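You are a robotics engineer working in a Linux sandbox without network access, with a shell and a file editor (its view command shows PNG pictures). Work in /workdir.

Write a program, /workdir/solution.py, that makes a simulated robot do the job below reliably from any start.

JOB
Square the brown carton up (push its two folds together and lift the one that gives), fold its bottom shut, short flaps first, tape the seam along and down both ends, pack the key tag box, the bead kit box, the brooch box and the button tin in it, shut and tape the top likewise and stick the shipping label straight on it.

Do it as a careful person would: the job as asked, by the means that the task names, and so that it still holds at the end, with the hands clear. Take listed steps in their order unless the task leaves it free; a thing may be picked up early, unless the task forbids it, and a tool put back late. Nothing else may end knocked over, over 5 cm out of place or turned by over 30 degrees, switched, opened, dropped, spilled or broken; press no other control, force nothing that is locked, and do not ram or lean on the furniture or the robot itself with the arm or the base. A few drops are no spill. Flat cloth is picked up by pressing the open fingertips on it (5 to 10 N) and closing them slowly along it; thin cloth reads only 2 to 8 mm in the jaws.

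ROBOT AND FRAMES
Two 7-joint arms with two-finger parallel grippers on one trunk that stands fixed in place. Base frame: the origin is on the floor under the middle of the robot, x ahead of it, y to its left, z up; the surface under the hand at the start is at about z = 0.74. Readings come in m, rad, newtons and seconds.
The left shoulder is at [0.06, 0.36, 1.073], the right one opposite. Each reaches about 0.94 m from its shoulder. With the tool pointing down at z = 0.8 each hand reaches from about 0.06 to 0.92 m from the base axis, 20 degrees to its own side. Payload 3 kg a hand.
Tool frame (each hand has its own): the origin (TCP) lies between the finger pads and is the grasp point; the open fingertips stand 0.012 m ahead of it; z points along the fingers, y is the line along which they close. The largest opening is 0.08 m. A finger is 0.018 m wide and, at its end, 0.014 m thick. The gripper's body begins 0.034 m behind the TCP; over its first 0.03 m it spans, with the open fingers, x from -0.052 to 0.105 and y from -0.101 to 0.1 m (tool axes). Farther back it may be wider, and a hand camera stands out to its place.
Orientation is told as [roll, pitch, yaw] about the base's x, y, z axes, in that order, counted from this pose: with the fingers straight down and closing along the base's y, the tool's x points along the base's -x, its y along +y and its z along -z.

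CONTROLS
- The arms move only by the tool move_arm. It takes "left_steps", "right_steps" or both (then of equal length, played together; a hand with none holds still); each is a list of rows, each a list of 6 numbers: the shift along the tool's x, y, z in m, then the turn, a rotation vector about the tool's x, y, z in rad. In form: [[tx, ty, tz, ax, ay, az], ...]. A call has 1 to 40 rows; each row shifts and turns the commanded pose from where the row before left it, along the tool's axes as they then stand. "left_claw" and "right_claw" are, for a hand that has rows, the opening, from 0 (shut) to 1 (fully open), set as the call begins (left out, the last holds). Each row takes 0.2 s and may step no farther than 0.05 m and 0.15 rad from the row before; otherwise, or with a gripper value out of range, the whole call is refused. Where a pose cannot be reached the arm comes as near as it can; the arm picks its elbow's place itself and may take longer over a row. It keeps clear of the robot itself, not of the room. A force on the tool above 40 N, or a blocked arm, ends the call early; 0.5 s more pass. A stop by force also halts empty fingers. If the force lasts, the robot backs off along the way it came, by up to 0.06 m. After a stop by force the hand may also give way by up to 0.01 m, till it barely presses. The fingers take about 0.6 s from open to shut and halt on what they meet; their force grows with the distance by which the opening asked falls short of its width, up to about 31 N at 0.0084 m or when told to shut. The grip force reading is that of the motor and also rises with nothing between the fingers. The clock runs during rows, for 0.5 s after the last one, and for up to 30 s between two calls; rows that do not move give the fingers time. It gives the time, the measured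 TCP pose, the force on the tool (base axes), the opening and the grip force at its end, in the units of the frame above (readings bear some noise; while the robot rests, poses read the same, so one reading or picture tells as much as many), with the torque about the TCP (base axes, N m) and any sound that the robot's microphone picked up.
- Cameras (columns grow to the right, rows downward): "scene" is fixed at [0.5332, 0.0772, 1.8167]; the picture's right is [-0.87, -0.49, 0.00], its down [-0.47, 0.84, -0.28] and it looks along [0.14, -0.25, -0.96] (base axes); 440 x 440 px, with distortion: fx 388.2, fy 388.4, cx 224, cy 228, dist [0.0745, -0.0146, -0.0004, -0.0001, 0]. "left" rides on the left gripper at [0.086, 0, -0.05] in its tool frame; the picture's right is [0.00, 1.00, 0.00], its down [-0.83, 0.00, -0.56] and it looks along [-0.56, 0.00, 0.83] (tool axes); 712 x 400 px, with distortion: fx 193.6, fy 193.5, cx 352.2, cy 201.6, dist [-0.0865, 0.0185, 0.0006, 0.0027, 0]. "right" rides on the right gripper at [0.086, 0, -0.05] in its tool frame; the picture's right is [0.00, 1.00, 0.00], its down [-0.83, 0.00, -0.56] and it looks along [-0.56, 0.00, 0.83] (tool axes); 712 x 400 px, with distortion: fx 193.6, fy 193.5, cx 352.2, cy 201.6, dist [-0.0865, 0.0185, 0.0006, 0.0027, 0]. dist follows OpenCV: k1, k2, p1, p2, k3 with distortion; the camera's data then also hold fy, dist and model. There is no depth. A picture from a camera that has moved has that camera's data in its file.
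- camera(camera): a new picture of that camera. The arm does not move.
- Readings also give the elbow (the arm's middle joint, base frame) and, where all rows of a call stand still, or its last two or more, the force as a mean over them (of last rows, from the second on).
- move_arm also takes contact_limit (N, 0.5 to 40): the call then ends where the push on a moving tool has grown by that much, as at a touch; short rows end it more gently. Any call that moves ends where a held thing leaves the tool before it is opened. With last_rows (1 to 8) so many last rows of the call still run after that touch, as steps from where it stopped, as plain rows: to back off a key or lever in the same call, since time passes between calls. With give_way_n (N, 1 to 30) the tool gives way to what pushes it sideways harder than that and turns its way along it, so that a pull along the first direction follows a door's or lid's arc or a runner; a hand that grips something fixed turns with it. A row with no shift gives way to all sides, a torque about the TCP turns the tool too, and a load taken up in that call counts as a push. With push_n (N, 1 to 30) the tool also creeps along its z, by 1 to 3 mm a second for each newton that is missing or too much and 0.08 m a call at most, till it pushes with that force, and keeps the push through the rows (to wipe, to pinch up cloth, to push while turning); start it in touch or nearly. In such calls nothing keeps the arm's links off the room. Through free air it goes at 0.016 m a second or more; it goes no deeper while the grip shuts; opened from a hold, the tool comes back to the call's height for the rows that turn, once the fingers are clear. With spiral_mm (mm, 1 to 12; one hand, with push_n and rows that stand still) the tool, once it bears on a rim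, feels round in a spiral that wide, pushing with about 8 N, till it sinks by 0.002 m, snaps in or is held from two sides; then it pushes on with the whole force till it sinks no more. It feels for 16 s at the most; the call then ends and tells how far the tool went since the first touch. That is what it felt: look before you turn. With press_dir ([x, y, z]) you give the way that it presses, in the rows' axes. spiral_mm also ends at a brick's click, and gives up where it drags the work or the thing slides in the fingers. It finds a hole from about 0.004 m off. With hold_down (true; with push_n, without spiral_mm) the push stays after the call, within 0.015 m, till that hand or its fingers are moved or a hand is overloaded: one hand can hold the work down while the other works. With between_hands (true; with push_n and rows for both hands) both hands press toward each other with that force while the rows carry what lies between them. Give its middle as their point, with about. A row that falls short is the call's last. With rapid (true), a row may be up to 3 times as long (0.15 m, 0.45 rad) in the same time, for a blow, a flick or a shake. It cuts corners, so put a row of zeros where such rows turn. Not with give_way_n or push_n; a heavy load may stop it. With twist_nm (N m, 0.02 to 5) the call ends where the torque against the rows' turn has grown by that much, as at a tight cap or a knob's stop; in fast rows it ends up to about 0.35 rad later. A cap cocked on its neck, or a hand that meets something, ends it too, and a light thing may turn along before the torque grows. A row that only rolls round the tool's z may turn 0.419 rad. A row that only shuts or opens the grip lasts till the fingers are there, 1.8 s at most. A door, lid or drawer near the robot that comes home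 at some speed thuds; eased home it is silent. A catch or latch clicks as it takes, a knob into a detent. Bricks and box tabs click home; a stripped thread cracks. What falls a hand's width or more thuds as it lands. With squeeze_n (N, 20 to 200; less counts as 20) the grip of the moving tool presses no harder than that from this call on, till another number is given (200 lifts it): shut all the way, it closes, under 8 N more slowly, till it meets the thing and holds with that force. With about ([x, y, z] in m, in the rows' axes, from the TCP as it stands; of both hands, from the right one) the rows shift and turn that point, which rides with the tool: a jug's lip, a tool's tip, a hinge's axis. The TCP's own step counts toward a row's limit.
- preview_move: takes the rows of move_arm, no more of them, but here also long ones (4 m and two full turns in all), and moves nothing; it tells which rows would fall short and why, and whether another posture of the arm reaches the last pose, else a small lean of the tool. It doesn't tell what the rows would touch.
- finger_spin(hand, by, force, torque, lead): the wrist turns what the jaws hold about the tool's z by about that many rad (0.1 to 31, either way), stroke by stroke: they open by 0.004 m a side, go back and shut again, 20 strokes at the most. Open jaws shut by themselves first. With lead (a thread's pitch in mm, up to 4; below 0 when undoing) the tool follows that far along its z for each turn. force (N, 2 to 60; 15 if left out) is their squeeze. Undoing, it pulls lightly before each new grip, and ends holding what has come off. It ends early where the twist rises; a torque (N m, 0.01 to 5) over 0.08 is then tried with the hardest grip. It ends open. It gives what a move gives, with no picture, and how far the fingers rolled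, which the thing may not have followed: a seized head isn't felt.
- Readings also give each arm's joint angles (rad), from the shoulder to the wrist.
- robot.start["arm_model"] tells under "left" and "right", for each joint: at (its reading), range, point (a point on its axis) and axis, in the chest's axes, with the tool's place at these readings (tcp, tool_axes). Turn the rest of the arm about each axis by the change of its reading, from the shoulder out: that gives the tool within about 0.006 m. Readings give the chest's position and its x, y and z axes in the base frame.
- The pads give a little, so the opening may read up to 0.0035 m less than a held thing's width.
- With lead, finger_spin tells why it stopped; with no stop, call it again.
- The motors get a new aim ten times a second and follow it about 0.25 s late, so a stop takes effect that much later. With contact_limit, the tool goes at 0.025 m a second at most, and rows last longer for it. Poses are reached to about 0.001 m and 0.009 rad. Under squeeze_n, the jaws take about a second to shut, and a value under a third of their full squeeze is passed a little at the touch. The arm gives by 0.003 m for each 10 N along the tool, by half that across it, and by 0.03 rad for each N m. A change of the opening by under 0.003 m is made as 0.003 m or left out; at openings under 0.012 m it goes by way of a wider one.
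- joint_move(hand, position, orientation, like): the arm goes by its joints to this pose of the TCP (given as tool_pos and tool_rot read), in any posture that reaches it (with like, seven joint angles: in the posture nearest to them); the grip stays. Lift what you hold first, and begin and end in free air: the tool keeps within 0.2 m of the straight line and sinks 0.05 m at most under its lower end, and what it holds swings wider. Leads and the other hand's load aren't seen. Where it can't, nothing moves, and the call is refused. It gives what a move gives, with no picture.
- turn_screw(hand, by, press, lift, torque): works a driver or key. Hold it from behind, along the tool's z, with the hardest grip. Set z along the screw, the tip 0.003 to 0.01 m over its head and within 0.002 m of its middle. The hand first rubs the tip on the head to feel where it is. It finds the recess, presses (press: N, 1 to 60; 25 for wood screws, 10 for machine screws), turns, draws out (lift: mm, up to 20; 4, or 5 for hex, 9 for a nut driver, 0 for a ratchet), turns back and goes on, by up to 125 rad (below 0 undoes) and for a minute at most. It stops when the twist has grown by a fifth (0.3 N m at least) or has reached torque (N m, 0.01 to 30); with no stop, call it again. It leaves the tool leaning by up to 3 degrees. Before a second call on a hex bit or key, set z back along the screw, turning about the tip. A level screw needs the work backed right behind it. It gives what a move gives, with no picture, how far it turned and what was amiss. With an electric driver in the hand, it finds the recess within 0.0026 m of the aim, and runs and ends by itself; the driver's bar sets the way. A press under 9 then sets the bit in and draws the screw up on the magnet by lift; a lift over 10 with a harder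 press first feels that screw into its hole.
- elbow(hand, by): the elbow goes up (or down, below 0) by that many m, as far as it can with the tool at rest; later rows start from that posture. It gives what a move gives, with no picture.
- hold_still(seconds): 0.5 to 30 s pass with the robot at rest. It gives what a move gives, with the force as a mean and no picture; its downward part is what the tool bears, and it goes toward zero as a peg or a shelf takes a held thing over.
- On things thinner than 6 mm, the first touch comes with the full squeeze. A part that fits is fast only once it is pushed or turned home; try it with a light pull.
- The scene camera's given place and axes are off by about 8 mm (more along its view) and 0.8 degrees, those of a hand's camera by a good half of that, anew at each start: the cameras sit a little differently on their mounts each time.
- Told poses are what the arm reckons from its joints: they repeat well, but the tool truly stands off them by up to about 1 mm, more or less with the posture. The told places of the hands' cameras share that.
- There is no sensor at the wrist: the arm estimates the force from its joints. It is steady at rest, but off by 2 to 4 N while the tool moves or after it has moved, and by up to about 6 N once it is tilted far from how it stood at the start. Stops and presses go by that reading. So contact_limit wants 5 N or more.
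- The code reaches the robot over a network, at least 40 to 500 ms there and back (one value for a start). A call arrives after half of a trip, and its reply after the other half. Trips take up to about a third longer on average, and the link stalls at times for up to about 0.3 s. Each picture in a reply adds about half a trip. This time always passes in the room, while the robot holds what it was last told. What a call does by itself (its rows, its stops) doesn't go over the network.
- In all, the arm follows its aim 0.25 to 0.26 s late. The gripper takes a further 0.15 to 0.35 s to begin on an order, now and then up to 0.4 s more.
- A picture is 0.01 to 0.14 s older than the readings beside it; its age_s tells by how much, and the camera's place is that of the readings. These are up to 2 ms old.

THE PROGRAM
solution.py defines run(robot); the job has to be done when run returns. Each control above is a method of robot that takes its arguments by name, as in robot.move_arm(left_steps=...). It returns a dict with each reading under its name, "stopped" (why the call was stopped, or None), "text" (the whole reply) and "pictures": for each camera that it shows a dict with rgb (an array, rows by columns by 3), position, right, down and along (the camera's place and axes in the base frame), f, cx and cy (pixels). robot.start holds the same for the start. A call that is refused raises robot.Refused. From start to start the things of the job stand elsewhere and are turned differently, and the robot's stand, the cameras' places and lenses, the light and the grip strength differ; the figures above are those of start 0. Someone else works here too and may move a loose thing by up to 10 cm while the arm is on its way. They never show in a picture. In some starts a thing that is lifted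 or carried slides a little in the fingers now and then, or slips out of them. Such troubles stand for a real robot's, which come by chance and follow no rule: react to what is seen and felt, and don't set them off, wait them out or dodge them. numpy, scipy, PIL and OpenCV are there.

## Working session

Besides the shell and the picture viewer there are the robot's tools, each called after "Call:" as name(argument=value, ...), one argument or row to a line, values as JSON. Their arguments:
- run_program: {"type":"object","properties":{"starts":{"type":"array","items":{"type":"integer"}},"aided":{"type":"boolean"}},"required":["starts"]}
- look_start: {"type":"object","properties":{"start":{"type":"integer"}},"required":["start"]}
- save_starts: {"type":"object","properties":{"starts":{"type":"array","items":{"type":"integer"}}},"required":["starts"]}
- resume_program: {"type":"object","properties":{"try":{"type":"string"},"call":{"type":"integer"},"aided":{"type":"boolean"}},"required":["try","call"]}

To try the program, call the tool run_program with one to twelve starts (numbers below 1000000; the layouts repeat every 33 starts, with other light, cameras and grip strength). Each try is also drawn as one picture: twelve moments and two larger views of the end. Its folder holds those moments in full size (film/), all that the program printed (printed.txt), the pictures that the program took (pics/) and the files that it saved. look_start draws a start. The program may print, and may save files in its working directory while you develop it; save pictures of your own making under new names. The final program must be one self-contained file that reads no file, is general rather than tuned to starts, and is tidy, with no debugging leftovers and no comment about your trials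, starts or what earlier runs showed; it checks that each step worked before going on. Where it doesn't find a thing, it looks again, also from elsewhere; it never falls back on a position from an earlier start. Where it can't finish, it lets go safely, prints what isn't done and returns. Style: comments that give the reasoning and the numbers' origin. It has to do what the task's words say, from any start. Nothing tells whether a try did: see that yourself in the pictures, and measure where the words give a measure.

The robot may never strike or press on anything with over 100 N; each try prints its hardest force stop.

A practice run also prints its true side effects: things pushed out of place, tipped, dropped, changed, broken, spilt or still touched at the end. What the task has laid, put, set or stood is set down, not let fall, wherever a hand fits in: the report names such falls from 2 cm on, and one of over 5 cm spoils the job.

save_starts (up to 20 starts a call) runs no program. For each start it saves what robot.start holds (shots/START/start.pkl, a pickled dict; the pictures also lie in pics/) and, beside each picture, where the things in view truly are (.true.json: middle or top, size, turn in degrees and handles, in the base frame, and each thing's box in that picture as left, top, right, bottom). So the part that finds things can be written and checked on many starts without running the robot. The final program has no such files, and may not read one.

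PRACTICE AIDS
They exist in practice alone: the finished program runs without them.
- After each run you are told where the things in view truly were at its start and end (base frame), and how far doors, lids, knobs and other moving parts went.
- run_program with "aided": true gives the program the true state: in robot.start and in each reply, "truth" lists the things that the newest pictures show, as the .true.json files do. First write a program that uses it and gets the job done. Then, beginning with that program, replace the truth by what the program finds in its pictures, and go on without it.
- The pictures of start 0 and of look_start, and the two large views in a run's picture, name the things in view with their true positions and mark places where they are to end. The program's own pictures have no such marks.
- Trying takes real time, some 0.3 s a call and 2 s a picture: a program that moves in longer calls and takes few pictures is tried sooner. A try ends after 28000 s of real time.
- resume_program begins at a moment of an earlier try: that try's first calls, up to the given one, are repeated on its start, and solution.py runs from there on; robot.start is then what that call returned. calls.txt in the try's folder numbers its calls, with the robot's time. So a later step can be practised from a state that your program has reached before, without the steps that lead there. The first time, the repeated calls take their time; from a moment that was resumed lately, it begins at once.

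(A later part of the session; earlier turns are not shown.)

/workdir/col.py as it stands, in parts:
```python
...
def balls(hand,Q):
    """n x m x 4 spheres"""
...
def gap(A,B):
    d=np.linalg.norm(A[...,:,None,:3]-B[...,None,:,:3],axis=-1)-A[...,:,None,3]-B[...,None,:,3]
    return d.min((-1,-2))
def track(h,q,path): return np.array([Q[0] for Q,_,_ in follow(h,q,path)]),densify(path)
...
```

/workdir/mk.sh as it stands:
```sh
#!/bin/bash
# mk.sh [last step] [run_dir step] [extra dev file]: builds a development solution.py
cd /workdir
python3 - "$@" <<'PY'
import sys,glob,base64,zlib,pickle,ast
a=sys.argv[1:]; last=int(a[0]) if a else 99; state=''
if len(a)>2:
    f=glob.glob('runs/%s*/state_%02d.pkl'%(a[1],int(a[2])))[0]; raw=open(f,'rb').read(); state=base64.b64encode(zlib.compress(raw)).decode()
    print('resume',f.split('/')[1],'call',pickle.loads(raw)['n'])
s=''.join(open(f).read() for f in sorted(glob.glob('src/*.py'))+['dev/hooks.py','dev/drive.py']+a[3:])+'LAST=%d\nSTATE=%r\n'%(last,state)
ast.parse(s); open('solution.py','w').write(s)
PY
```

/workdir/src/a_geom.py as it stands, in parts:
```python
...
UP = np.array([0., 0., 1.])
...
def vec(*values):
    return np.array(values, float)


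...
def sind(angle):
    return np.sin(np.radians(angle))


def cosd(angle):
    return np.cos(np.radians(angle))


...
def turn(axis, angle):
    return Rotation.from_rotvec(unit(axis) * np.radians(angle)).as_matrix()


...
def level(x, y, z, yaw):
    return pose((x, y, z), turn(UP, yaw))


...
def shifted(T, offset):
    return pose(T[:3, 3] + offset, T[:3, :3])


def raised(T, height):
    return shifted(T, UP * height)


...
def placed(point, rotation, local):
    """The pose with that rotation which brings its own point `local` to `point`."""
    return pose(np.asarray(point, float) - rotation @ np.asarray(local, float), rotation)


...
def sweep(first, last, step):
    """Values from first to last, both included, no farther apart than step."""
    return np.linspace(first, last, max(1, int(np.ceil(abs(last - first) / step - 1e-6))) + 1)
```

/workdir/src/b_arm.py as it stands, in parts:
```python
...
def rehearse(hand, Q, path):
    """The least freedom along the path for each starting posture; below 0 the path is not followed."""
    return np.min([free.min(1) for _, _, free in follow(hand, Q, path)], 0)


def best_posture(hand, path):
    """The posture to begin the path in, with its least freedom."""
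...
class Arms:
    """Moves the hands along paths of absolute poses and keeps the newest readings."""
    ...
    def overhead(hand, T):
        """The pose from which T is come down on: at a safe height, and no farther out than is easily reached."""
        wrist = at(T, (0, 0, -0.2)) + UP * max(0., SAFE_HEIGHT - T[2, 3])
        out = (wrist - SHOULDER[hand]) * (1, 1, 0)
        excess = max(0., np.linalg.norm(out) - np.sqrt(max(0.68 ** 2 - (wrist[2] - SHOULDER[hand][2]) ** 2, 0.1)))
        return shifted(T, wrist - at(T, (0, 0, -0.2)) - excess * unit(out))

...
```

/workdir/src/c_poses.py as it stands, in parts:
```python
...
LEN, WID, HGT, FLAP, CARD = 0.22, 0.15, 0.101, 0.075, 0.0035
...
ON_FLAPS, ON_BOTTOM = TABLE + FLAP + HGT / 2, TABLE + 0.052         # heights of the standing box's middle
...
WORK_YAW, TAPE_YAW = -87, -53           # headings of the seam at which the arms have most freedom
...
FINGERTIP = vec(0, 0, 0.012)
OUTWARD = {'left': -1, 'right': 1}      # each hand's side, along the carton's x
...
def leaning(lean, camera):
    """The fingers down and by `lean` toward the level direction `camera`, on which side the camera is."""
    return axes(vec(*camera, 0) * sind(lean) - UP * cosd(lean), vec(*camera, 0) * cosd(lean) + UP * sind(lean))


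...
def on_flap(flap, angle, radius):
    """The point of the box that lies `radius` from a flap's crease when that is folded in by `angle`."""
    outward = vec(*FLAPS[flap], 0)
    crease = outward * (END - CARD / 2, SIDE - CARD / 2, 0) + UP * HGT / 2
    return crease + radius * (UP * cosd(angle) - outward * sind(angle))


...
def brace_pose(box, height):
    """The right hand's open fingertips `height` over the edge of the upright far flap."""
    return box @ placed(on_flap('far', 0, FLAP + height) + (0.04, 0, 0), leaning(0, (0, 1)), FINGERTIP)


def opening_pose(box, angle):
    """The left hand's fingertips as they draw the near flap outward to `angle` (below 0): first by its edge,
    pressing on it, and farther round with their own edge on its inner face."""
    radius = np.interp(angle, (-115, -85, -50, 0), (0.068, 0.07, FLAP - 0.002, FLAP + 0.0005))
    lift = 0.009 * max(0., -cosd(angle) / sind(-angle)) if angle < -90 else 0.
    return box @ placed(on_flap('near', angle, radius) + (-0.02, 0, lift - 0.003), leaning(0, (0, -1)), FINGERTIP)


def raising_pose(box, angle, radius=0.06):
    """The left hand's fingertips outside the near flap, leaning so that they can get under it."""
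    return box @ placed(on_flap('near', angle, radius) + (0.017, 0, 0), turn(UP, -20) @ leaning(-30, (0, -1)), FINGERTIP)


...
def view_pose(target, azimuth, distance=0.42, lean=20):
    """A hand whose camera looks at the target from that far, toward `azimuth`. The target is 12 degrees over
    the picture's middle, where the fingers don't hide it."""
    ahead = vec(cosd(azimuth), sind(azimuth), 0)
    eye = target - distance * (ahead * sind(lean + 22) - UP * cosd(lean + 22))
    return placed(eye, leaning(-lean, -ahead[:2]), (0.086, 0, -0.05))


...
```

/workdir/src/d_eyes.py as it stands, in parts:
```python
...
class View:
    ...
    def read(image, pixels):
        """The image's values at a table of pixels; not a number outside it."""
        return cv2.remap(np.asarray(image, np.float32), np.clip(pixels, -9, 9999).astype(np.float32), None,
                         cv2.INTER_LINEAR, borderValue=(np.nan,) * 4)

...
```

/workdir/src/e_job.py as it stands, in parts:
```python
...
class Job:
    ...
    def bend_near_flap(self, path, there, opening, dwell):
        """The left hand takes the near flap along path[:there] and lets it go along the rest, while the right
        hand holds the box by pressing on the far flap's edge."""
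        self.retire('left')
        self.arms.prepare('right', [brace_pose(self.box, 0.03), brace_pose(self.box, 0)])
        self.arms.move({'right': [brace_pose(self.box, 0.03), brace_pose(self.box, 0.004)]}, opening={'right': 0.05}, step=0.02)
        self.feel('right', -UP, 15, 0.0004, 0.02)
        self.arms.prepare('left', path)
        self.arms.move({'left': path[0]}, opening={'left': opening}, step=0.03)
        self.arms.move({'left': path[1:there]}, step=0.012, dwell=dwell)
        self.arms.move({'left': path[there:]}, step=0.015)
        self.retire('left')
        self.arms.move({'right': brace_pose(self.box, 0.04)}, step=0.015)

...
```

```bash
cd /workdir && cat dev/hooks.py dev/drive.py dev/trace.py dev/q1.py dev/q2.py lg.sh kk.py rec.py v.py; ls runs | tail -15; nproc
```

```text
import pickle, json, time
LOG=open('log.txt','a')
def fmt(x):
    if isinstance(x,np.ndarray): return '['+' '.join(('%.4f'%v).rstrip('0').rstrip('.') for v in x.ravel())+']'
    if isinstance(x,float): return '%.4g'%x
    return str(x)
def log(*a):
    print(*[fmt(x) for x in a],file=LOG); LOG.flush()
class Proxy:
    """logs each call"""
    def __init__(s,robot,base=0):
        s.r=robot; s.start=robot.start; s.Refused=robot.Refused; s.n=base; s.k=0; s.truth={}; s.fresh=[]; s.note(robot.start); s.quiet=False
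    def note(s,r):
        if r.get('truth') is not None:
            s.fresh=[t['name'].replace('brown carton ','') for t in r['truth']]
            for n,t in zip(s.fresh,r['truth']): s.truth[n]=t
    def __getattr__(s,name):
        def f(**kw):
            try: r=getattr(s.r,name)(**kw)
            except s.Refused as e:
                log('  REFUSED',name,str(e)[:200]); s.n+=1; raise
            s.n+=1
            if name=='camera': s.k+=1; s.note(r); return r
            if name=='preview_move': return r
            hs=[h for h in HANDS if h+'_steps' in kw or kw.get('hand')==h]
            out='#%d t%.0f %s'%(s.n,r['time_s'],'' if name=='move_arm' else name)
            for h in hs:
                out+=' %s %s F%s w%.4f'%(h[0].upper(),fmt(np.round(r[h+'_tool_pos'],3)),fmt(np.round(r[h+'_contact_force'],1)),r[h+'_width'])
                if name=='joint_move': out+=' q'+fmt(np.round(r[h+'_joint angles'],2))
            extra=[l for l in r['text'].split('\n') if l and not l.startswith(('time_s','left','right','chest','stops so far'))]
            log(out,('>> '+' | '.join(extra)[:200]) if extra else '')
            return r
        return f
    def tell(s,c='scene',tag=''):
        s.camera(camera=c); T=s.truth; out=[]
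        for n in s.fresh:
            if 'now' in T[n]: out.append('%s=%.0f'%(''.join(w[0] for w in n.split()),T[n]['now']))
        out.sort()
        for n in ('brown carton','red tape gun'):
            if n in s.fresh: out.append('%s %s yaw %s tilt %s'%(n.split()[-1],T[n]['centre'],T[n]['yaw'],T[n]['tilt']))
        log('  TRUTH#%d'%s.n,tag,' '.join(out))
import base64, zlib, traceback, sys
P=None; RECORD=[]; SUP=[0]; USE_TRUTH=True
def _wrapfit():
    global fit
    f=fit
    def g(*a,**k):
        r=f(*a,**k); SUP[0]=r[1]; return r
    fit=g
_wrapfit()
_picture=Job.picture
def picture(self,hand):
    v=_picture(self,hand); v.n=P.n; v.k=P.k-1; v.truth={n:P.truth[n] for n in P.fresh}; return v
Job.picture=picture
def seen_truth(views):
    T={}
    for v in views: T.update(getattr(v,'truth',{}))
    return T
def record(name,views,args,res):
    RECORD.append(dict(name=name,ordinals=[getattr(v,'k',0) for v in views],pics=[(getattr(v,'n',0),v.hand) for v in views],mounts={h:m.copy() for h,m in views[0].mounts.items()},tables={v.hand:v.table for v in views},args=args,res=res,truth=seen_truth(views)))
    pickle.dump(RECORD,open('record.pkl','wb'))
def errtext(F,c,yaw,per):
    if F is None: return 'NONE s%.2f'%SUP[0]
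    return 'e %.1f %.1f %.1f s%.2f'%(*(1000*(F[:2,3]-np.array(c[:2]))),wrap(heading(F[:3,0])-yaw,per),SUP[0])
def rigid(fname,truthof):
    f=globals()[fname]
    def g(views,table,*a,**k):
        F=f(views,table,*a,**k); t=truthof(seen_truth(views),*a); record(fname,views,(a,k),F)
        log('  SEE#%d'%P.n,fname[5:],*a,'at',None if F is None else np.round(np.r_[F[:2,3],heading(F[:3,0])],3),errtext(F,*t) if t else 's%.2f'%SUP[0])
        return F
    globals()[fname]=g
def t_flat(T):
    if 'brown carton' in T: t=T['brown carton']; return at(level(*t['centre'],t['yaw']),(0.075,0,0)),t['yaw'],360
def t_named(n,add=0,per=360):
    return lambda T:(T[n]['centre'],T[n]['yaw']+add,per) if n in T else None
rigid('find_flat',t_flat); rigid('find_gun',t_named('red tape gun')); rigid('find_label',t_named('shipping label',90))
rigid('find_good',lambda T,n:t_named(n,90*('brooch' in n),180 if 'tin' not in n else 1e-3)(T))
def t_box(T,guess):
    c={n:np.array(T[n]['centre']) for n in ('brown carton','back wall','left wall','right wall') if n in T}
    if 'brown carton' in c and 'back wall' in c: m=(c['brown carton']+c['back wall'])/2
    elif 'left wall' in c and 'right wall' in c: m=(c['left wall']+c['right wall'])/2
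    else: return None
    u=np.array(T['back wall']['pivot'])-c['back wall'] if 'back wall' in T else turn(UP,T['brown carton']['yaw'])[:,0] if 'brown carton' in T else c['right wall']-c['left wall']
    g=heading(guess[:3,0]); B=level(*m,g+wrap(heading(u)-g,180)); fl={}
    for n,t in T.items():
        if n.endswith('flap'):
            p=at(inv(B),t['pivot'])
            if p[2]>0.03: fl[max(FLAPS,key=lambda f:np.dot(FLAPS[f],p[:2]/(END,SIDE)))]=t['now']
    walls=[T[n]['now'] for n in ('left wall','back wall','right wall') if n in T]
    return B,[fl.get(f,np.nan) for f in FLAPS],walls
_find_carton=find_carton
def find_carton(views,frame_of,guess,upper,lower):
    res=_find_carton(views,frame_of,guess,upper,lower); t=t_box(seen_truth(views),guess); lying=frame_of(guess,0)[2,2]<0.5
    record('find_carton',views,(lying,guess,np.array(upper),lower),res)
    out='NONE s%.2f'%SUP[0] if res is None else 'at %s skew %.0f flaps %s'%(fmt(np.round(np.r_[res[0][:2,3],heading(res[0][:3,0])],3)),res[1],fmt(np.round(res[2])))
    if t:
        B,fl,walls=t; out+=' '+errtext(None if res is None else res[0],B[:3,3],heading(B[:3,0]),180)+' true z%.3f %s walls %s'%(B[2,3],fmt(np.round(fl)),fmt(np.round(walls)))
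        if USE_TRUTH:
            good=level(*B[:2,3],guess[2,3],heading(B[:3,0]))
            if res is None or distance(res[0],good)>0.004 or angle_between(res[0],good)>3: out+=' USED TRUTH'; res=(good,0,np.array(upper,float))
            if not lying: res=(res[0],res[1],np.where(np.isfinite(fl),fl,upper))
    elif res is not None: out+=' s%.2f'%SUP[0]
    log('  SEE#%d'%P.n,'tube' if lying else 'box',out)
    return res
def save_state(job,k):
    d={n:v for n,v in job.__dict__.items() if n not in ('robot','arms','first_views')}
    pickle.dump(dict(job=d,tables=[v.table for v in job.first_views],aim=job.arms.aim,now={k:v for k,v in job.arms.now.items() if k not in('pictures','truth')},n=P.n,step=k),open('state_%02d.pkl'%k,'wb'))
def run(robot):
    global P
    S=pickle.loads(zlib.decompress(base64.b64decode(STATE))) if STATE else None
    P=Proxy(robot,S['n'] if S else 0)
    if S:
        job=Job.__new__(Job); job.__dict__.update(S['job']); job.robot=P; job.__dict__.setdefault('leaflet',[]); P.start=S['now']; job.arms=Arms(P); job.arms.aim=S['aim']
        job.first_views=[type('V',(),dict(table=t)) for t in S['tables']]
    else: job=Job(P)
    for k,(name,step) in enumerate(job.steps()):
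        if S and k<S['step'] or k>LAST: continue
        save_state(job,k); log('STEP',k,name,'call',P.n,'t%.0f'%job.arms.now['time_s'],'site',job.site)
        try: step()
        except Exception as e:
            log('FAILED',name,repr(e)[:200],' < '.join('%s:%d'%(f.name,f.lineno) for f in traceback.extract_tb(e.__traceback__)[::-1][:5])); print('FAILED',name,repr(e)[:150])
            for c in ('scene','left','right'): P.tell(c)
            return
        if k==0: log('  mounts',*[np.round(m*(1e3,1e3,1e3,57.3,57.3,57.3),2) for m in job.mounts.values()],'front %.3f'%job.front,*[np.round(np.r_[at(F,(-.15,0,-.2))[:2],h[1]],3) for F,h in job.leaflet])
    save_state(job,min(k,LAST)+1); log('DONE t%.0f'%job.arms.now['time_s'])
def boxline(cam):
    P.camera(camera=cam); T={n:P.truth[n] for n in P.fresh}; t=t_box(T,level(0,0,0,-87))
    return 'no box' if not t else 'box %s flaps %s walls %s'%(fmt(np.round(np.r_[t[0][:3,3],heading(t[0][:3,0])],3)),fmt(np.round(t[1])),fmt(np.round(t[2][:1])))
def traced(name,cam='scene'):
    f=getattr(Job,name)
    def g(self,*a,**k):
        m=self.arms.move
        def move(*a,**k):
            try: return m(*a,**k)
            finally: log('    T',boxline(cam))
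        self.arms.move=move
        try: return f(self,*a,**k)
        finally: self.arms.move=m
    setattr(Job,name,g)
def square_up(self):
    def plan(flat):
        stages = [fold_poses(flat, angle, 0.003) for angle in range(0, 136, 5)]
        return {hand: [raised(fold_poses(flat, 0, -0.012)[hand], 0.1)] + together(stages)[hand][:count] for hand, count in (('left', 22), ('right', 28))}
    flat = self.approach('flat carton', self.see_flat, self.flat, plan, 0.08)
    move, across = self.arms.move, flat[:3, 0]
    def lifted(press,l=0.,r=0.):
        p = fold_poses(flat, 0, press); sh=(l-r)**2/0.744
        return {'left': shifted(p['left'], UP*l + across*sh),'right':raised(p['right'],r)}
    move({hand: raised(T, 0.03) for hand, T in fold_poses(flat, 0, -0.012).items()}, opening={hand: 0.04 for hand in HANDS}, step=0.02)
    move(fold_poses(flat, 0, -0.012), step=0.012)
    move(fold_poses(flat, 0, 0.007), step=0.004)
    def t(tag):
        P.camera(camera='scene'); T=P.truth
        log('  Q',tag,'F %.1f %.1f'%(-self.arms.force('left')@across,self.arms.force('right')@across),[T[n]['now'] for n in ('left wall','right wall','back wall') if n in P.fresh][:1],T['back wall']['centre'][2])
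    t('flat')
    EXP(self,move,lifted,t)
    raise Trouble('end')
Job.square_up=square_up
def EXP(self,move,lifted,t):
    move(lifted(0.007,0.04),step=0.006); t('lifted')
    for p in (0.01,0.013):
        move(lifted(p,0.04),step=0.003); t(p)
    for k in range(2): self.robot.hold_still(seconds=5); t('5s')
    for l,r in ((0.04,0.02),(0.04,0.04),(0.02,0.04),(0.0,0.04)):
        move(lifted(0.013,l,r),step=0.006); t((l,r))
traced('stroke','left'); traced('crease','left')
#!/bin/bash
# lg.sh [start] [grep pattern] [width]
N=$(ls /workdir/runs | sort | tail -1 | cut -d_ -f1)
for R in /workdir/runs/${N}_start${1:-*}; do echo "== $R"; grep -E "${2:-.}" $R/log.txt | cut -c1-${3:-190}; done; date
import os,glob; os.chdir('/workdir/tmp')
for f in sorted(glob.glob('/workdir/src/[a-z]_*.py')): exec(compile(open(f).read(),f,'exec'))
np.set_printoptions(precision=3,suppress=True,linewidth=170)
def show(h,q,path,every=4):
    tr=list(follow(h,q,path))
    for Q,P,F in tr[::every]+tr[-1:]: print(Q[0],'E',P[0,3],'W',P[0,4],'%.2f@%d'%(F.min(),F.argmin()+1))
exec(open('/workdir/kk.py').read())
import pickle,sys,json,re
from PIL import Image
def load(run):
    """records of a run, each with its Views"""
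    d=glob.glob('/workdir/runs/%s'%run)[0]; R=pickle.load(open(d+'/record.pkl','rb'))
    files=sorted(glob.glob(d+'/pics/*.png'),key=lambda f:int(f.split('/')[-1].split('_')[0]))
    later=[f for f in files if not f.split('/')[-1].startswith('000')]
    order=sorted({p for r in R for p in r['pics'] if p[0]})
    name={}
    for r in R:
        for p,k in zip(r['pics'],r.get('ordinals',[])): 
            if p[0]: name[p]=later[k]
    for k,p in enumerate(order): name.setdefault(p,later[k] if k<len(later) else None)
    cache={}
    for r in R:
        r['files']=[name[p] if p[0] else d+'/pics/000_%s.png'%p[1] for p in r['pics']]
    return R
def views(r):
    out=[]; m={h:x.copy() for h,x in r['mounts'].items()}
    for f,(n,h) in zip(r['files'],r['pics']):
        assert h in f,(f,h)
        p=json.load(open(f[:-4]+'.json')); p['rgb']=np.array(Image.open(f).convert('RGB')); out.append(View(h,p,m,r['tables'][h]))
    return out
def overlay(v,ev,solids,pad=25,scale=4):
    uv=v.pixels(np.vstack(solids)); x0,y0=np.maximum(uv.min(0).astype(int)-pad,0); x1,y1=np.minimum(uv.max(0).astype(int)+pad,(712,400))
    b=cv2.applyColorMap(np.clip(ev*200,0,255).astype(np.uint8),cv2.COLORMAP_TURBO)[y0:y1,x0:x1,::-1] if ev.ndim==2 else ev[y0:y1,x0:x1]
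    b=cv2.resize(b,None,fx=scale,fy=scale,interpolation=0)
    for p in v.pixels(v.outline(solids)[0]@np.vstack(solids)): cv2.circle(b,tuple(((p+0.5-(x0,y0))*scale).astype(int)),2 if scale>2 else 1,(255,255,255),-1)
    return b
def sheet(ims,cols,name='a.png'):
    h=max(i.shape[0] for i in ims); w=max(i.shape[1] for i in ims); o=np.zeros((h*((len(ims)+cols-1)//cols),w*cols,3),np.uint8)
    for k,i in enumerate(ims): o[h*(k//cols):h*(k//cols)+i.shape[0],w*(k%cols):w*(k%cols)+i.shape[1]]=i
    Image.fromarray(o).save(name)
import sys, numpy as np
from PIL import Image, ImageDraw
# usage: v.py out cols scale file[:x0,y0,x1,y1][:r180] ...
out,cols,scale=sys.argv[1],int(sys.argv[2]),float(sys.argv[3])
ims=[]
for f in sys.argv[4:]:
    p=f.split(':'); im=Image.open(p[0]).convert('RGB')
    for q in p[1:]:
        if q[0]=='r': im=im.rotate(int(q[1:]),expand=True)
        else: im=im.crop(tuple(map(int,q.split(','))))
    im=im.resize((int(im.width*scale),int(im.height*scale)),Image.LANCZOS)
    ImageDraw.Draw(im).text((3,3),p[0].split('/')[-1],fill='yellow')
    ims.append(im)
w=max(i.width for i in ims);h=max(i.height for i in ims)
o=Image.new('RGB',(w*cols,h*((len(ims)+cols-1)//cols)))
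for k,i in enumerate(ims): o.paste(i,(w*(k%cols),h*(k//cols)))
o.save(out)
093_start0
093_start13
093_start4
093_start9
094_start0
094_start13
094_start4
094_start9
095_start9
096_start0
096_start13
096_start4
096_start9
097_start4
098_start0
2
```

```bash
cd /workdir && cat dev/x7.py dev/x8.py; sed -n 150,249p dev/ph.py; tail -30 runs/098_start0/log.txt | cut -c1-220
```

```text
def run(robot):
    r=Proxy(robot,229); b=Arms(r)
    B=level(0.6265,-0.2025,0.866,-51.3)@pose((0,-0.03,TOP)); s=1
    try: b.move({'left':shifted(b.aim['left'],vec(-0.05,0.1,0.1))})
    except Trouble: pass
    R=lambda x,z: B@placed((x,0,z),axes((-sind(10),0,-cosd(10)),(1,0,0)),(0,0,0.012))
    b.prepare('right',[R(0.16,0.06),R(0.04,0),R(-0.05,0)]); b.move({'right':R(0.16,0.06)},opening={'right':0.04})
    arc=lambda a,p: label_pose(B,0.057-0.096*cosd(a),0.096*sind(a),p,s)
    b.move({'left':[raised(arc(50,42),0.05),raised(arc(50,42),0.01)]},step=0.02); lab(r,'over')
    b.move({'left':arc(50,42)},step=0.004); lab(r,'touch')
    b.move({'left':[arc(a,42) for a in (42,34,26)]},step=0.005); lab(r,'26')
    b.move({'left':[label_pose(B,-0.034,0.028,48,s),label_pose(B,-0.036,0.014,55,s)]},step=0.004); lab(r,'laid')
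    b.move({'right':[R(0.04,0.03),R(0.04,0.005)]},step=0.012); log(feel(b,'right',-UP,7,0.0004,0.02)); lab(r,'pressed')
    b.grip({'left':0.012}); lab(r,'open')
    b.move({'left':label_pose(B,-0.07,0.02,55,s)},step=0.004); lab(r,'out')
    b.move({'left':label_pose(B,-0.15,0.1,55,s)},step=0.015); lab(r,'away')
def run(robot):
    r=Proxy(robot); b=Arms(r); C=true_flat(r); park(b,'right')
    L=C@placed((-0.16,0,0.007),axes((0,0,-1),(-1,0,0)),(0,0,0.012))
    b.prepare('left',[raised(L,0.05),L]); b.move({'left':raised(L,0.03)},opening={'left':0.04}); b.move({'left':raised(L,-0.009)},step=0.005)
    for lean in (0,8,20,35,-8,-20,-35):
        R=axes((sind(lean),0,-cosd(lean)),(1,0,0))
        T=lambda y,z:C@placed((0.11,y,0.007+z+0.009*abs(sind(lean))),R,(0,0,0.012))
        if lean==0: b.prepare('right',[T(0,0.03),T(0,0)])
        b.move({'right':T(0,0.02)},opening={'right':0.03}); r.quiet=True
        b.move({'right':T(0,-0.006)},step=0.005); F=[]
        for y in (0.015,-0.015):
            b.move({'right':T(y,-0.006)},step=0.005); F.append(b.force('right'))
        log('LEAN',lean,(F[0]-F[1])/2,(F[0]+F[1])/2)
        b.move({'right':T(-0.015,0.02)}); log('LEAN zero',b.force('right'))
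    r.tell()
def unhold(r,b,B):
    b.move({'left':hold_pose(B,0.07)},step=0.015); r.tell('left')
    b.move({'left':b.overhead('left',b.aim['left'])})
def spin_box(r,b,box,goal,by):
    want=heading(box[:3,0])+by; first_time=True
    def both(F,reach,h=0.): return {k:raised(spin_pose(k,F,reach),h) for k in HANDS}
    while abs(by)>3:
        psi=heading(box[:3,0]); first=wrap(psi+77,90)-77
        if by<0 and first<-117: first+=90
        if by>0 and first>-37: first-=90
        reach=END if round((first-psi)/90)%2==0 else SIDE
        part=np.clip(by,-124-first,-30-first)
        way=[level(*(box[:3,3]+(goal[:3,3]-box[:3,3])*a/part),first+a) for a in sweep(0,part,6)]
        if first_time:
            for h in HANDS: b.prepare(h,[raised(spin_pose(h,way[0],END+0.025),0.07)]+[spin_pose(h,level(*box[:3,3],a),END) for a in (*sweep(first,-124,15),*sweep(-124,-30,15))])
        else:
            b.move(together([both(level(*box[:3,3],a),END+0.025,0.07) for a in sweep(last,first,15)]))
        first_time=False
        b.move(together([both(way[0],reach+0.025,0.07),both(way[0],reach+0.025)]),opening={h:0.06 for h in HANDS},step=0.03)
        b.move(both(way[0],reach-0.005),step=0.006)
        b.move(together([both(F,reach-0.005) for F in way]),step=0.02,spin=6)
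        b.move(together([both(way[-1],reach+0.025),both(way[-1],reach+0.025,0.07)]),step=0.015)
        last=first+part
        box=true_box(r,turn(UP,psi+part)[:,0]); by=by-part-wrap(heading(box[:3,0])-psi-part)
    return true_box(r)
def edge_pose(box,outward,angle,rotation,aside=0.,press=0.003):
    o=vec(*outward,0); along=UP*cosd(angle)-o*sind(angle)
    p=o*(END-CARD/2,SIDE-CARD/2,0)+(FLAP+0.0005)*along+UP*(HGT/2-press)+vec(aside,0,0)
    return box@placed(p,rotation,(0,0,0.012))
def splay(r,b,B,long=-62,short=-36):
    RL=axes((sind(15),0,-cosd(15)),(-1,0,0)); RS=axes((0,0,-1),(1,0,0)); RY=axes((0,0,-1),(0,1,0))
    L=[edge_pose(B,(-1,0),a,RL) for a in sweep(0,short,6)]
    S=[edge_pose(B,(1,0),a,RS) for a in sweep(0,short,6)]
    N=[[edge_pose(B,(0,s),a,RY,0.06) for a in sweep(0,long,6)] for s in (1,-1)]
    b.prepare('left',[raised(L[0],0.03)]+L)
    b.prepare('right',N[0]+N[1]+S)
    b.move({'left':raised(L[0],0.02)},opening={'left':0.05}); b.move({'left':L[0]},step=0.005)
    for P in N:
        b.move({'right':raised(P[0],0.025)},opening={'right':0.0})
        b.move({'right':P[0]},step=0.008)
        b.move({'right':P[1:]},step=0.012); r.tell()
        b.move({'right':raised(P[-1],0.07)},step=0.02); r.tell(tag='rest')
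    b.move({'right':raised(S[0],0.025)},opening={'right':0.05})
    b.move({'right':S[0]},step=0.008)
    b.move({'left':L[1:],'right':S[1:]},step=0.012); r.tell()
    b.move({'left':raised(L[-1],0.07),'right':raised(S[-1],0.07)},step=0.02); r.tell(tag='rest')
def slot_pose(box,x,y,z,lean,tilt):
    """TCP at x,y and z above the table; the wrist leans to -y, and by tilt to -x"""
    R=axes((0,sind(lean),-cosd(lean)),(0,1,0))
    return box@pose((x,y,z-box[2,3]),turn((0,1,0),-tilt)@R)
def lid_pose(box,angle,radius,lean):
    """right fingertips at `angle` about the near long flap's crease"""
    p=vec(0.03,-(SIDE-CARD/2)+radius*sind(angle),HGT/2+radius*cosd(angle))
    return box@placed(p,axes((0,sind(lean),-cosd(lean)),(0,-1,0)),(0,0,0.012))
def steady(r,b,B):
    L=edge_pose(B,(-1,0),0,axes((sind(12),0,-cosd(12)),(-1,0,0)),press=-0.004)
    b.prepare('left',[raised(L,0.03),L])
    b.move({'left':raised(L,0.02)},opening={'left':0.07}); b.move({'left':L},step=0.01)
    log('steady',feel(b,'left',-UP,15,0.0004,0.02))
def open_lid(r,b,B):
    P=[lid_pose(B,20,0.1,0)]+[lid_pose(B,a,0.055,0) for a in sweep(20,-125,10)]
    b.prepare('right',P); steady(r,b,B)
    b.move({'right':P[0]},opening={'right':0.05})
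    b.move({'right':P[1:]},step=0.012); r.tell()
    r.hold_still(seconds=5); r.tell()
    b.move({'right':[lid_pose(B,a,0.055,0) for a in sweep(-120,-40,10)]+[lid_pose(B,-20,0.11,0)]},step=0.015); r.tell(tag='rest')
    b.move({'left':raised(b.aim['left'],0.05)},step=0.015); r.tell()
def close_lid(r,b,B,to=30,hold=True):
    P=[lid_pose(B,-50,0.16,45),lid_pose(B,-100,0.105,45)]+[lid_pose(B,a,0.06,45) for a in sweep(-100,to,10)]
    b.prepare('right',P)
    if hold: steady(r,b,B)
    b.move({'right':P[:2]},opening={'right':0.05},step=0.02)
    b.move({'right':P[2:]},step=0.012); r.tell()
    b.move({'right':[lid_pose(B,a,0.06,45) for a in sweep(to,-30,10)]+[lid_pose(B,-30,0.13,45)]},step=0.015); r.tell(tag='rest')
    if hold: b.move({'left':raised(b.aim['left'],0.05)},step=0.015); r.tell()
def slot_pose(box,y,z,lean):
    return box@pose((0,y,z-box[2,3]),axes((0,-sind(lean),-cosd(lean)),(0,-1,0)))
def pack(r,b,B,hand,x,y,top,yaws,off,yy,z,lean,gap,depth=0.012):
    R=slot_pose(B,yy,z,lean); E=slot_pose(B,min(yy,-0.02),z+0.004,lean); opts=[]
    for yaw in yaws:
        G=level(x,y,top+0.012-depth,yaw)@pose((off,0,0),axes((0,0,-1),(1,0,0)))
        opts.append([raised(G,0.05),G,raised(G,0.23),raised(E,1.0-z),raised(E,0.96-z),E,R])
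    P=opts[b.easiest(hand,opts)]; b.prepare(hand,P)
    b.move({hand:P[0]},opening={hand:0.075}); b.move({hand:P[1]},step=0.015); b.grip({hand:0},squeeze_n=20)
    b.move({hand:P[2:5]}); r.tell(hand); b.move({hand:P[5:]},step=0.01,contact_limit=8); r.tell(hand)
    b.grip({hand:gap}); b.move({hand:P[5:3:-1]},step=0.015); r.tell(hand)
    log([ (n,r.truth[n]['centre'],r.truth[n]['tilt']) for n in r.fresh if n.endswith(('box','tin'))])
def label_pose(frame,x,z,pitch,side):
    """closed fingertips at x,z of frame (x from the held end to the free end)"""
    return frame@placed((x,0,z),axes((cosd(pitch),0,-sind(pitch)),(0,side,0)),(0,0,0.012))
def look_at(b,hand,point,eye,right=None):
    """camera of hand at eye looking at point"""
    along=unit(vec(*point)-eye); CAM=pose((0.086,0,-0.05),axes((-0.56,0,0.83),(0,1,0)))
    opts=[]
    for s in (1,-1):
        T=pose(eye,axes(along,s*np.cross(along,UP)))@inv(CAM); opts.append([T,T])
    T=opts[b.easiest(hand,opts)][0]; b.prepare(hand,[T,T]); b.move({hand:T})
def lab(r,tag,cams=('left','right')):
    for c in cams: r.camera(camera=c)
    t=r.truth.get('shipping label'); log('  LABEL',tag,r.n,{k:t[k] for k in ('centre','yaw','tilt','foot_top_z','size')} if t else None)
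#341 t691 joint_move L [0.515 0.04 1.113] F[-0.3 -0.1 -0.1] w0.0349 q[-1.04 0.83 1.86 2.18 -0.89 1.01 0.24] 
#342 t695  R [0.516 -0.26 1.114] F[0.8 -1.1 -0.5] w0.0355 
#343 t697  L [0.515 0.04 1.113] F[0.6 -1.1 -1.9] w0.0800 R [0.515 -0.26 1.114] F[0.2 -1 -1.4] w0.0800 
  SEE#345 tube at [0.624 -0.111 -86.924] skew -1 flaps [0 0 3 -6] e 0.6 -0.4 -0.0 s0.66 true z0.819 [nan nan 90 -0] walls [90 90 90]
#346 t698  L [0.515 0.04 1.113] F[0.5 -1.1 -1.9] w0.0800 
#347 t703 joint_move L [0.579 0.039 1.1] F[1.1 -0.2 -4.1] w0.0800 q[0.37 0.09 -0.07 2.26 1.94 1.23 -0.85] 
#348 t707  R [0.595 -0.264 1.1] F[-1.4 -1 -0.8] w0.0800 
#349 t710  L [0.579 0.039 0.858] F[0.9 0.4 -2.5] w0.0349 R [0.594 -0.265 0.859] F[-1.7 -2.3 -0.5] w0.0355 
#350 t712  L [0.581 0.013 0.858] F[-1.4 12.9 -0.2] w0.0351 R [0.593 -0.24 0.858] F[-0.8 -13.5 0] w0.0353 
#351 t718  L [0.655 0.019 0.948] F[-0.9 9 -2.5] w0.0349 R [0.666 -0.235 0.95] F[-0.6 -11.8 -0.8] w0.0355 
#352 t723  L [0.652 0.038 0.832] F[-0.7 0.8 -2.7] w0.0349 R [0.667 -0.254 0.832] F[-1.2 -1.2 -1.2] w0.0355 
#353 t725  L [0.652 0.058 0.982] F[0.8 -0.1 -4.5] w0.0349 R [0.668 -0.274 0.982] F[-0.2 -0.9 -1.8] w0.0355 
#354 t731  L [0.515 0.039 1.107] F[1.5 0.3 -0.9] w0.0349 
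#355 t736  R [0.515 -0.259 1.107] F[-0.5 -1.4 -1.2] w0.0355 
#356 t738  L [0.515 0.039 1.107] F[0.1 1.4 -1.5] w0.0798 R [0.515 -0.259 1.107] F[-0.9 -1.2 -1] w0.0796 
  SEE#358 box at [0.622 -0.111 -87.352] skew -1 flaps [3 3 -0 2] e 0.5 -1.0 -1.0 s0.74 true z0.792 [0 -0 -0 0] walls [90 90 90]
STEP 7 packing call 358 t738 site [0.62 -0.11]
#359 t740  L [0.435 0.319 1.161] F[0.6 0.6 -0.4] w0.0798 
#360 t741  L [0.435 0.319 1.161] F[0.1 1 -0.5] w0.0798 
#361 t746  R [0.668 -0.158 1.1] F[-1.6 -0.9 -0.3] w0.0796 
#362 t748  R [0.701 -0.148 0.933] F[-0.4 -1.7 -1.2] w0.0496 
#363 t749  R [0.701 -0.148 0.934] F[-0.4 -1.6 -1.2] w0.0496 
#364 t751  R [0.701 -0.148 0.931] F[0 -1.7 2.5] w0.0496 
#365 t752  R [0.702 -0.148 0.931] F[-0.5 -2.7 7.9] w0.0496 
#366 t753  R [0.702 -0.148 0.931] F[0.1 -3.8 13.3] w0.0496 
#367 t756  L [0.503 0.027 1.117] F[0.6 0.6 -0.2] w0.0798 
FAILED packing Trouble('the left hand fell short') move:283 < prepare:322 < bend_near_flap:1361 < pack:1371 < run:1568
  TRUTH#368  bbf=90 btf=0 bw=90 ftf=0 lbf=90 ltf=0 lw=90 rtf=-0 rw=90 carton [0.545, -0.115, 0.794] yaw 93.0 tilt 90
  TRUTH#369  bbf=90 btf=0 bw=90 fbf=90 ftf=0 lbf=90 ltf=0 lw=90 rtf=-0 rw=90 carton [0.545, -0.115, 0.794] yaw 93.0 tilt 90
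  TRUTH#370  bbf=90 btf=0 bw=90 fbf=90 ftf=0 lbf=90 ltf=0 lw=90 rtf=-0 rw=90 carton [0.545, -0.115, 0.794] yaw 93.0 tilt 90
```

View /workdir/tmp/a.png

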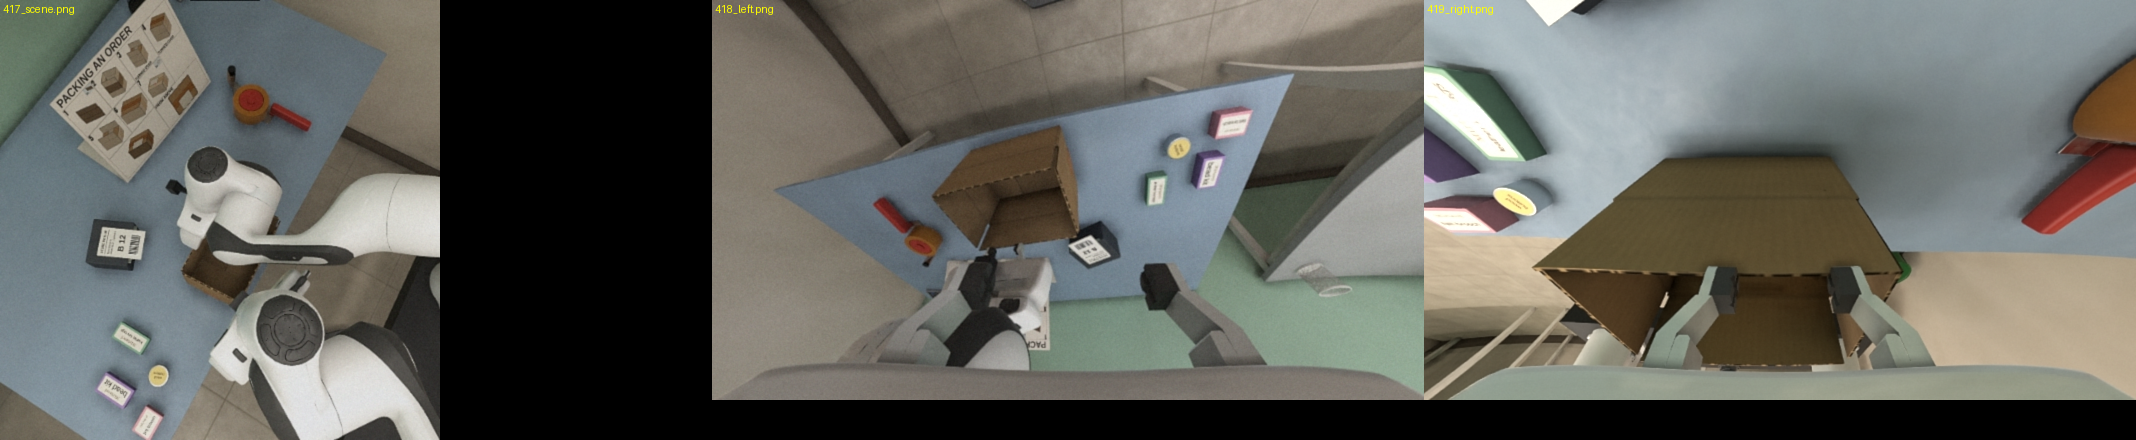

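```bash
cd /workdir && cat > tmp/k7.py <<'E'
exec(open('/workdir/col.py').read())
def brace(box,h,height,lean,cam,y=0.):
    e=OUTWARD[h]
    return box@placed(on_flap('right' if e>0 else 'left',0,FLAP+height)+(0,y,0),leaning(lean*-e*cam,(cam,0)),FINGERTIP)
def op(box,angle,x,cam):
    radius = np.interp(angle, (-115, -85, -50, 0), (0.068, 0.07, FLAP - 0.002, FLAP + 0.0005))
    lift = 0.009 * max(0., -cosd(angle) / sind(-angle)) if angle < -90 else 0.
    return box @ placed(on_flap('near', angle, radius) + (x, 0, lift - 0.003), leaning(0, (0, cam)), FINGERTIP)
def ra(box,angle,x,yaw,lean,cam,radius=0.06):
    return box @ placed(on_flap('near', angle, radius) + (x, 0, 0), turn(UP, yaw) @ leaning(lean*cam, (0, cam)), FINGERTIP)
def watching(h,site): return shifted(view_pose(vec(*site, ON_FLAPS), 55 * OUTWARD[h]), (-0.08, -0.28 * OUTWARD[h], 0))
def prep(h,site,path):
    w=watching(h,site); q,_=best_posture(h,[w,w])
    way=[Arms.overhead(h,w),Arms.overhead(h,path[0])]
    direct=rehearse(h,q,[w]+way+path)[0]
    post,best=best_posture(h,way[1:]+path)
    if direct>0.45 or direct>best-0.15:
        q=track(h,q,[w]+way)[0][-1]; return track(h,q,way[1:]+path)[0],direct
    return track(h,post,way[1:]+path)[0],best
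if __name__=='__main__':
  for site in ((0.62,-0.11),(0.54,-0.10)):
    box=level(*site,ON_BOTTOM,WORK_YAW); print('site',site)
    for hb,hw in (('left','right'),('right','left')):
        B={}
        for lean in (12,25):
            for cam in (1,-1):
                Q,f=prep(hb,site,[brace(box,hb,0.03,lean,cam),brace(box,hb,0,lean,cam)]); B[lean,cam]=balls(hb,Q[-1:]); print(' brace',hb,lean,cam,'%.2f'%f)
        e=OUTWARD[hw]
        for cam in (-1,):
            out=[op(box,a,0.04*e,cam) for a in sweep(0,-125,14)]
            Q,f=prep(hw,site,[raised(out[0],0.025)]+out); print('  open',hw,cam,'%.2f'%f,{k:round(gap(balls(hw,Q),b).min(),3) for k,b in B.items()})
        for yaw in (-40,-20,0,20,40):
          for lean in (30,):
            for cam in (-1,):
                p=[raised(ra(box,-100,0.02*e,yaw,lean,cam,0.11),0.12),ra(box,-100,0.02*e,yaw,lean,cam,0.11)]+[ra(box,a,0.02*e,yaw,lean,cam) for a in sweep(-100,50,15)]
                Q,f=prep(hw,site,p); print('  raise',hw,yaw,lean,cam,'%.2f'%f,{k:round(gap(balls(hw,Q),b).min(),3) for k,b in B.items()})
E
python3 tmp/k7.py | sed 's/np.float64//g'
```

```text
site (0.62, -0.11)
 brace left 12 1 0.22
 brace left 12 -1 0.89
 brace left 25 1 0.19
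 brace left 25 -1 0.89
  open right -1 0.51 {(12, 1): (0.015), (12, -1): (0.028), (25, 1): (0.025), (25, -1): (0.044)}
  raise right -40 30 -1 -0.12 {(12, 1): (0.001), (12, -1): (0.003), (25, 1): (0.013), (25, -1): (0.013)}
  raise right -20 30 -1 -0.24 {(12, 1): (0.004), (12, -1): (0.004), (25, 1): (0.013), (25, -1): (0.013)}
  raise right 0 30 -1 0.06 {(12, 1): (0.015), (12, -1): (0.015), (25, 1): (0.029), (25, -1): (0.029)}
  raise right 20 30 -1 0.28 {(12, 1): (0.036), (12, -1): (0.036), (25, 1): (0.049), (25, -1): (0.049)}
  raise right 40 30 -1 0.28 {(12, 1): (0.05), (12, -1): (0.061), (25, 1): (0.074), (25, -1): (0.075)}
 brace right 12 1 0.57
 brace right 12 -1 0.51
 brace right 25 1 0.70
 brace right 25 -1 0.69
  open left -1 0.81 {(12, 1): (0.028), (12, -1): (0.015), (25, 1): (0.044), (25, -1): (0.025)}
  raise left -40 30 -1 0.51 {(12, 1): (0.061), (12, -1): (0.05), (25, 1): (0.075), (25, -1): (0.074)}
  raise left -20 30 -1 0.21 {(12, 1): (0.036), (12, -1): (0.036), (25, 1): (0.049), (25, -1): (0.049)}
  raise left 0 30 -1 0.01 {(12, 1): (0.015), (12, -1): (0.015), (25, 1): (0.029), (25, -1): (0.029)}
  raise left 20 30 -1 0.04 {(12, 1): (0.004), (12, -1): (0.004), (25, 1): (0.013), (25, -1): (0.012)}
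  raise left 40 30 -1 -0.09 {(12, 1): (0.003), (12, -1): (-0.032), (25, 1): (0.013), (25, -1): (-0.03)}
site (0.54, -0.1)
 brace left 12 1 0.24
 brace left 12 -1 0.88
 brace left 25 1 0.24
 brace left 25 -1 0.83
  open right -1 0.30 {(12, 1): (0.015), (12, -1): (0.028), (25, 1): (0.025), (25, -1): (0.044)}
  raise right -40 30 -1 -0.08 {(12, 1): (0.002), (12, -1): (0.003), (25, 1): (0.013), (25, -1): (0.013)}
  raise right -20 30 -1 -0.20 {(12, 1): (0.004), (12, -1): (0.004), (25, 1): (0.013), (25, -1): (0.013)}
  raise right 0 30 -1 0.12 {(12, 1): (0.015), (12, -1): (0.015), (25, 1): (0.029), (25, -1): (0.029)}
  raise right 20 30 -1 0.10 {(12, 1): (0.036), (12, -1): (0.036), (25, 1): (0.049), (25, -1): (0.049)}
  raise right 40 30 -1 0.08 {(12, 1): (0.05), (12, -1): (0.061), (25, 1): (0.074), (25, -1): (0.075)}
 brace right 12 1 0.71
 brace right 12 -1 0.42
 brace right 25 1 0.51
 brace right 25 -1 0.51
  open left -1 0.60 {(12, 1): (0.028), (12, -1): (0.015), (25, 1): (0.044), (25, -1): (0.025)}
  raise left -40 30 -1 0.26 {(12, 1): (0.061), (12, -1): (0.05), (25, 1): (0.075), (25, -1): (0.074)}
  raise left -20 30 -1 0.14 {(12, 1): (0.036), (12, -1): (0.036), (25, 1): (0.049), (25, -1): (0.049)}
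  raise left 0 30 -1 -0.06 {(12, 1): (0.015), (12, -1): (0.015), (25, 1): (0.029), (25, -1): (0.029)}
  raise left 20 30 -1 -0.05 {(12, 1): (0.004), (12, -1): (0.004), (25, 1): (0.013), (25, -1): (0.013)}
  raise left 40 30 -1 -0.29 {(12, 1): (0.003), (12, -1): (-0.011), (25, 1): (0.013), (25, -1): (0.011)}
```

```bash
cd /workdir && python3 - <<'E'
import re
p='src/c_poses.py'; s=open(p).read()
s=s.replace('''    """The right hand's open fingertips `height` over the edge of the upright far flap."""
    return box @ placed(on_flap('far', 0, FLAP + height) + (0.04, 0, 0), leaning(0, (0, 1)), FINGERTIP)''','''    """The right hand's open fingertips `height` over the edge of the upright right flap, leaning out of the way."""
    return box @ placed(on_flap('right', 0, FLAP + height), leaning(-12, (1, 0)), FINGERTIP)''')
s=s.replace("on_flap('near', angle, radius) + (-0.02, 0, lift - 0.003)","on_flap('near', angle, radius) + (-0.04, 0, lift - 0.003)")
s=s.replace("on_flap('near', angle, radius) + (0.017, 0, 0), turn(UP, -20) @","on_flap('near', angle, radius) - (0.01, 0, 0), turn(UP, -40) @")
open(p,'w').write(s)
p='src/e_job.py'; s=open(p).read()
s=s.replace("hand holds the box by pressing on the far flap's edge.","hand holds the box by pressing on the right flap's edge.")
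s=s.replace("brace_pose(self.box, 0.004)]}, opening={'right': 0.05}","brace_pose(self.box, 0.004)]}, opening={'right': 0.07}")
open(p,'w').write(s)
E
echo "traced('bend_near_flap','scene')" > dev/q2.py
./mk.sh 10 098_start0 7 dev/trace.py dev/q2.py
```

```text
resume 098_start0 call 358
```

Call:
resume_program(
  try="098_start0",
  call=358,
  aided=true,
)

```text
start 0: the program ran to its end; ended at 756 s after 23 calls; force stops 0; side effects: order carton left top is still touched; picture: runs/099_start0/film.png
truly, at the start (base frame, m): brown carton middle [0.649, -0.188, 0.742], turned -71.0 degrees; key tag box middle [0.736, 0.196, 0.754], turned 87.0 degrees; brown carton inside top [0.607, -0.202, 0.818], turned -71.0 degrees; bead kit box middle [0.615, -0.005, 0.757], turned 81.0 degrees; brooch box middle [0.767, 0.011, 0.756], turned -52.0 degrees; button tin middle [0.624, 0.091, 0.754], turned 59.0 degrees; shipping label middle [0.886, 0.009, 0.815], turned -65.0 degrees; brown carton left bottom flap middle [0.557, -0.182, 0.748], turned to 0.0 degrees (shut 90.0, open 0.0); brown carton front bottom flap middle [0.565, -0.216, 0.742], turned to 0.0 degrees (shut 90.0, open 0.0); brown carton back bottom flap middle [0.613, -0.358, 0.751], turned to 0.0 degrees (shut 90.0, open 0.0); brown carton left wall middle [0.637, -0.154, 0.748], turned to 2.0 degrees (shut 90.0, open 0.0); brown carton back wall middle [0.697, -0.329, 0.751], turned to 178.0 degrees (shut 90.0, open 0.0); brown carton left top flap middle [0.718, -0.127, 0.748], turned to 0.0 degrees (shut 90.0, open 0.0); brown carton front top flap middle [0.733, -0.159, 0.742], turned to 0.0 degrees (shut 90.0, open 0.0); brown carton back top flap middle [0.781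, -0.301, 0.751], turned to 0.0 degrees (shut 90.0, open 0.0); label feeder middle [0.91, 0.02, 0.777], turned -65.0 degrees
truly, at the end (base frame, m): brown carton middle [0.544, -0.115, 0.792], turned 93.0 degrees; key tag box middle [0.74, 0.2, 0.754], turned 0.0 degrees; brown carton inside top [0.621, -0.111, 0.748], turned 93.0 degrees; bead kit box middle [0.704, 0.32, 0.757], turned 0.0 degrees; brooch box middle [0.593, 0.341, 0.756], turned -90.0 degrees; button tin middle [0.629, 0.24, 0.754], turned 23.0 degrees; shipping label middle [0.886, 0.009, 0.815], turned -65.0 degrees; brown carton left top flap middle [0.626, -0.223, 0.877], turned to -0.6 degrees (shut 90.0, open 0.0); brown carton left wall middle [0.626, -0.223, 0.792], turned to 89.6 degrees (shut 90.0, open 0.0); brown carton front top flap middle [0.544, -0.115, 0.881], turned to 0.3 degrees (shut 90.0, open 0.0); brown carton back top flap middle [0.698, -0.107, 0.881], turned to -0.1 degrees (shut 90.0, open 0.0); brown carton left bottom flap middle [0.624, -0.185, 0.746], turned to 89.9 degrees (shut 90.0, open 0.0); brown carton back wall middle [0.698, -0.107, 0.792], turned to 90.4 degrees (shut 90.0, open 0.0); brown carton front bottom flap middle [0.582, -0.113, 0.742], turned to 90.1 degrees (shut 90.0, open 0.0); brown carton back bottom flap middle [0.659, -0.109, 0.742], turned to 90.2 degrees (shut 90.0, open 0.0); brown carton right top flap middle [0.615, 0.001, 0.877], turned to -0.0 degrees (shut 90.0, open 0.0)
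truly, parts that move: brown carton left bottom flap turns from 90 (shut) to 0 (open) degrees: 0 at the start, 0 to 90 on the way, 89.9 at the end; brown carton front bottom flap turns from 90 (shut) to 0 (open) degrees: 0 at the start, 0 to 90.2 on the way, 90.1 at the end; brown carton back bottom flap turns from 90 (shut) to 0 (open) degrees: 0 at the start, 0 to 90.3 on the way, 90.2 at the end; brown carton left wall turns from 90 (shut) to 0 (open) degrees: 2 at the start, 2 to 89.6 on the way, 89.6 at the end; brown carton back wall turns from 90 (shut) to 0 (open) degrees: 178 at the start, 90.4 to 178 on the way, 90.4 at the end; brown carton left top flap turns from 90 (shut) to 0 (open) degrees: 0 at the start, -0.6 to 0 on the way, -0.6 at the end; brown carton front top flap turns from 90 (shut) to 0 (open) degrees: 0 at the start, 0 to 0.3 on the way, 0.3 at the end; brown carton back top flap turns from 90 (shut) to 0 (open) degrees: 0 at the start, -0.1 to 0.3 on the way, -0.1 at the end
FAILED packing Trouble('the left hand fell short')
```

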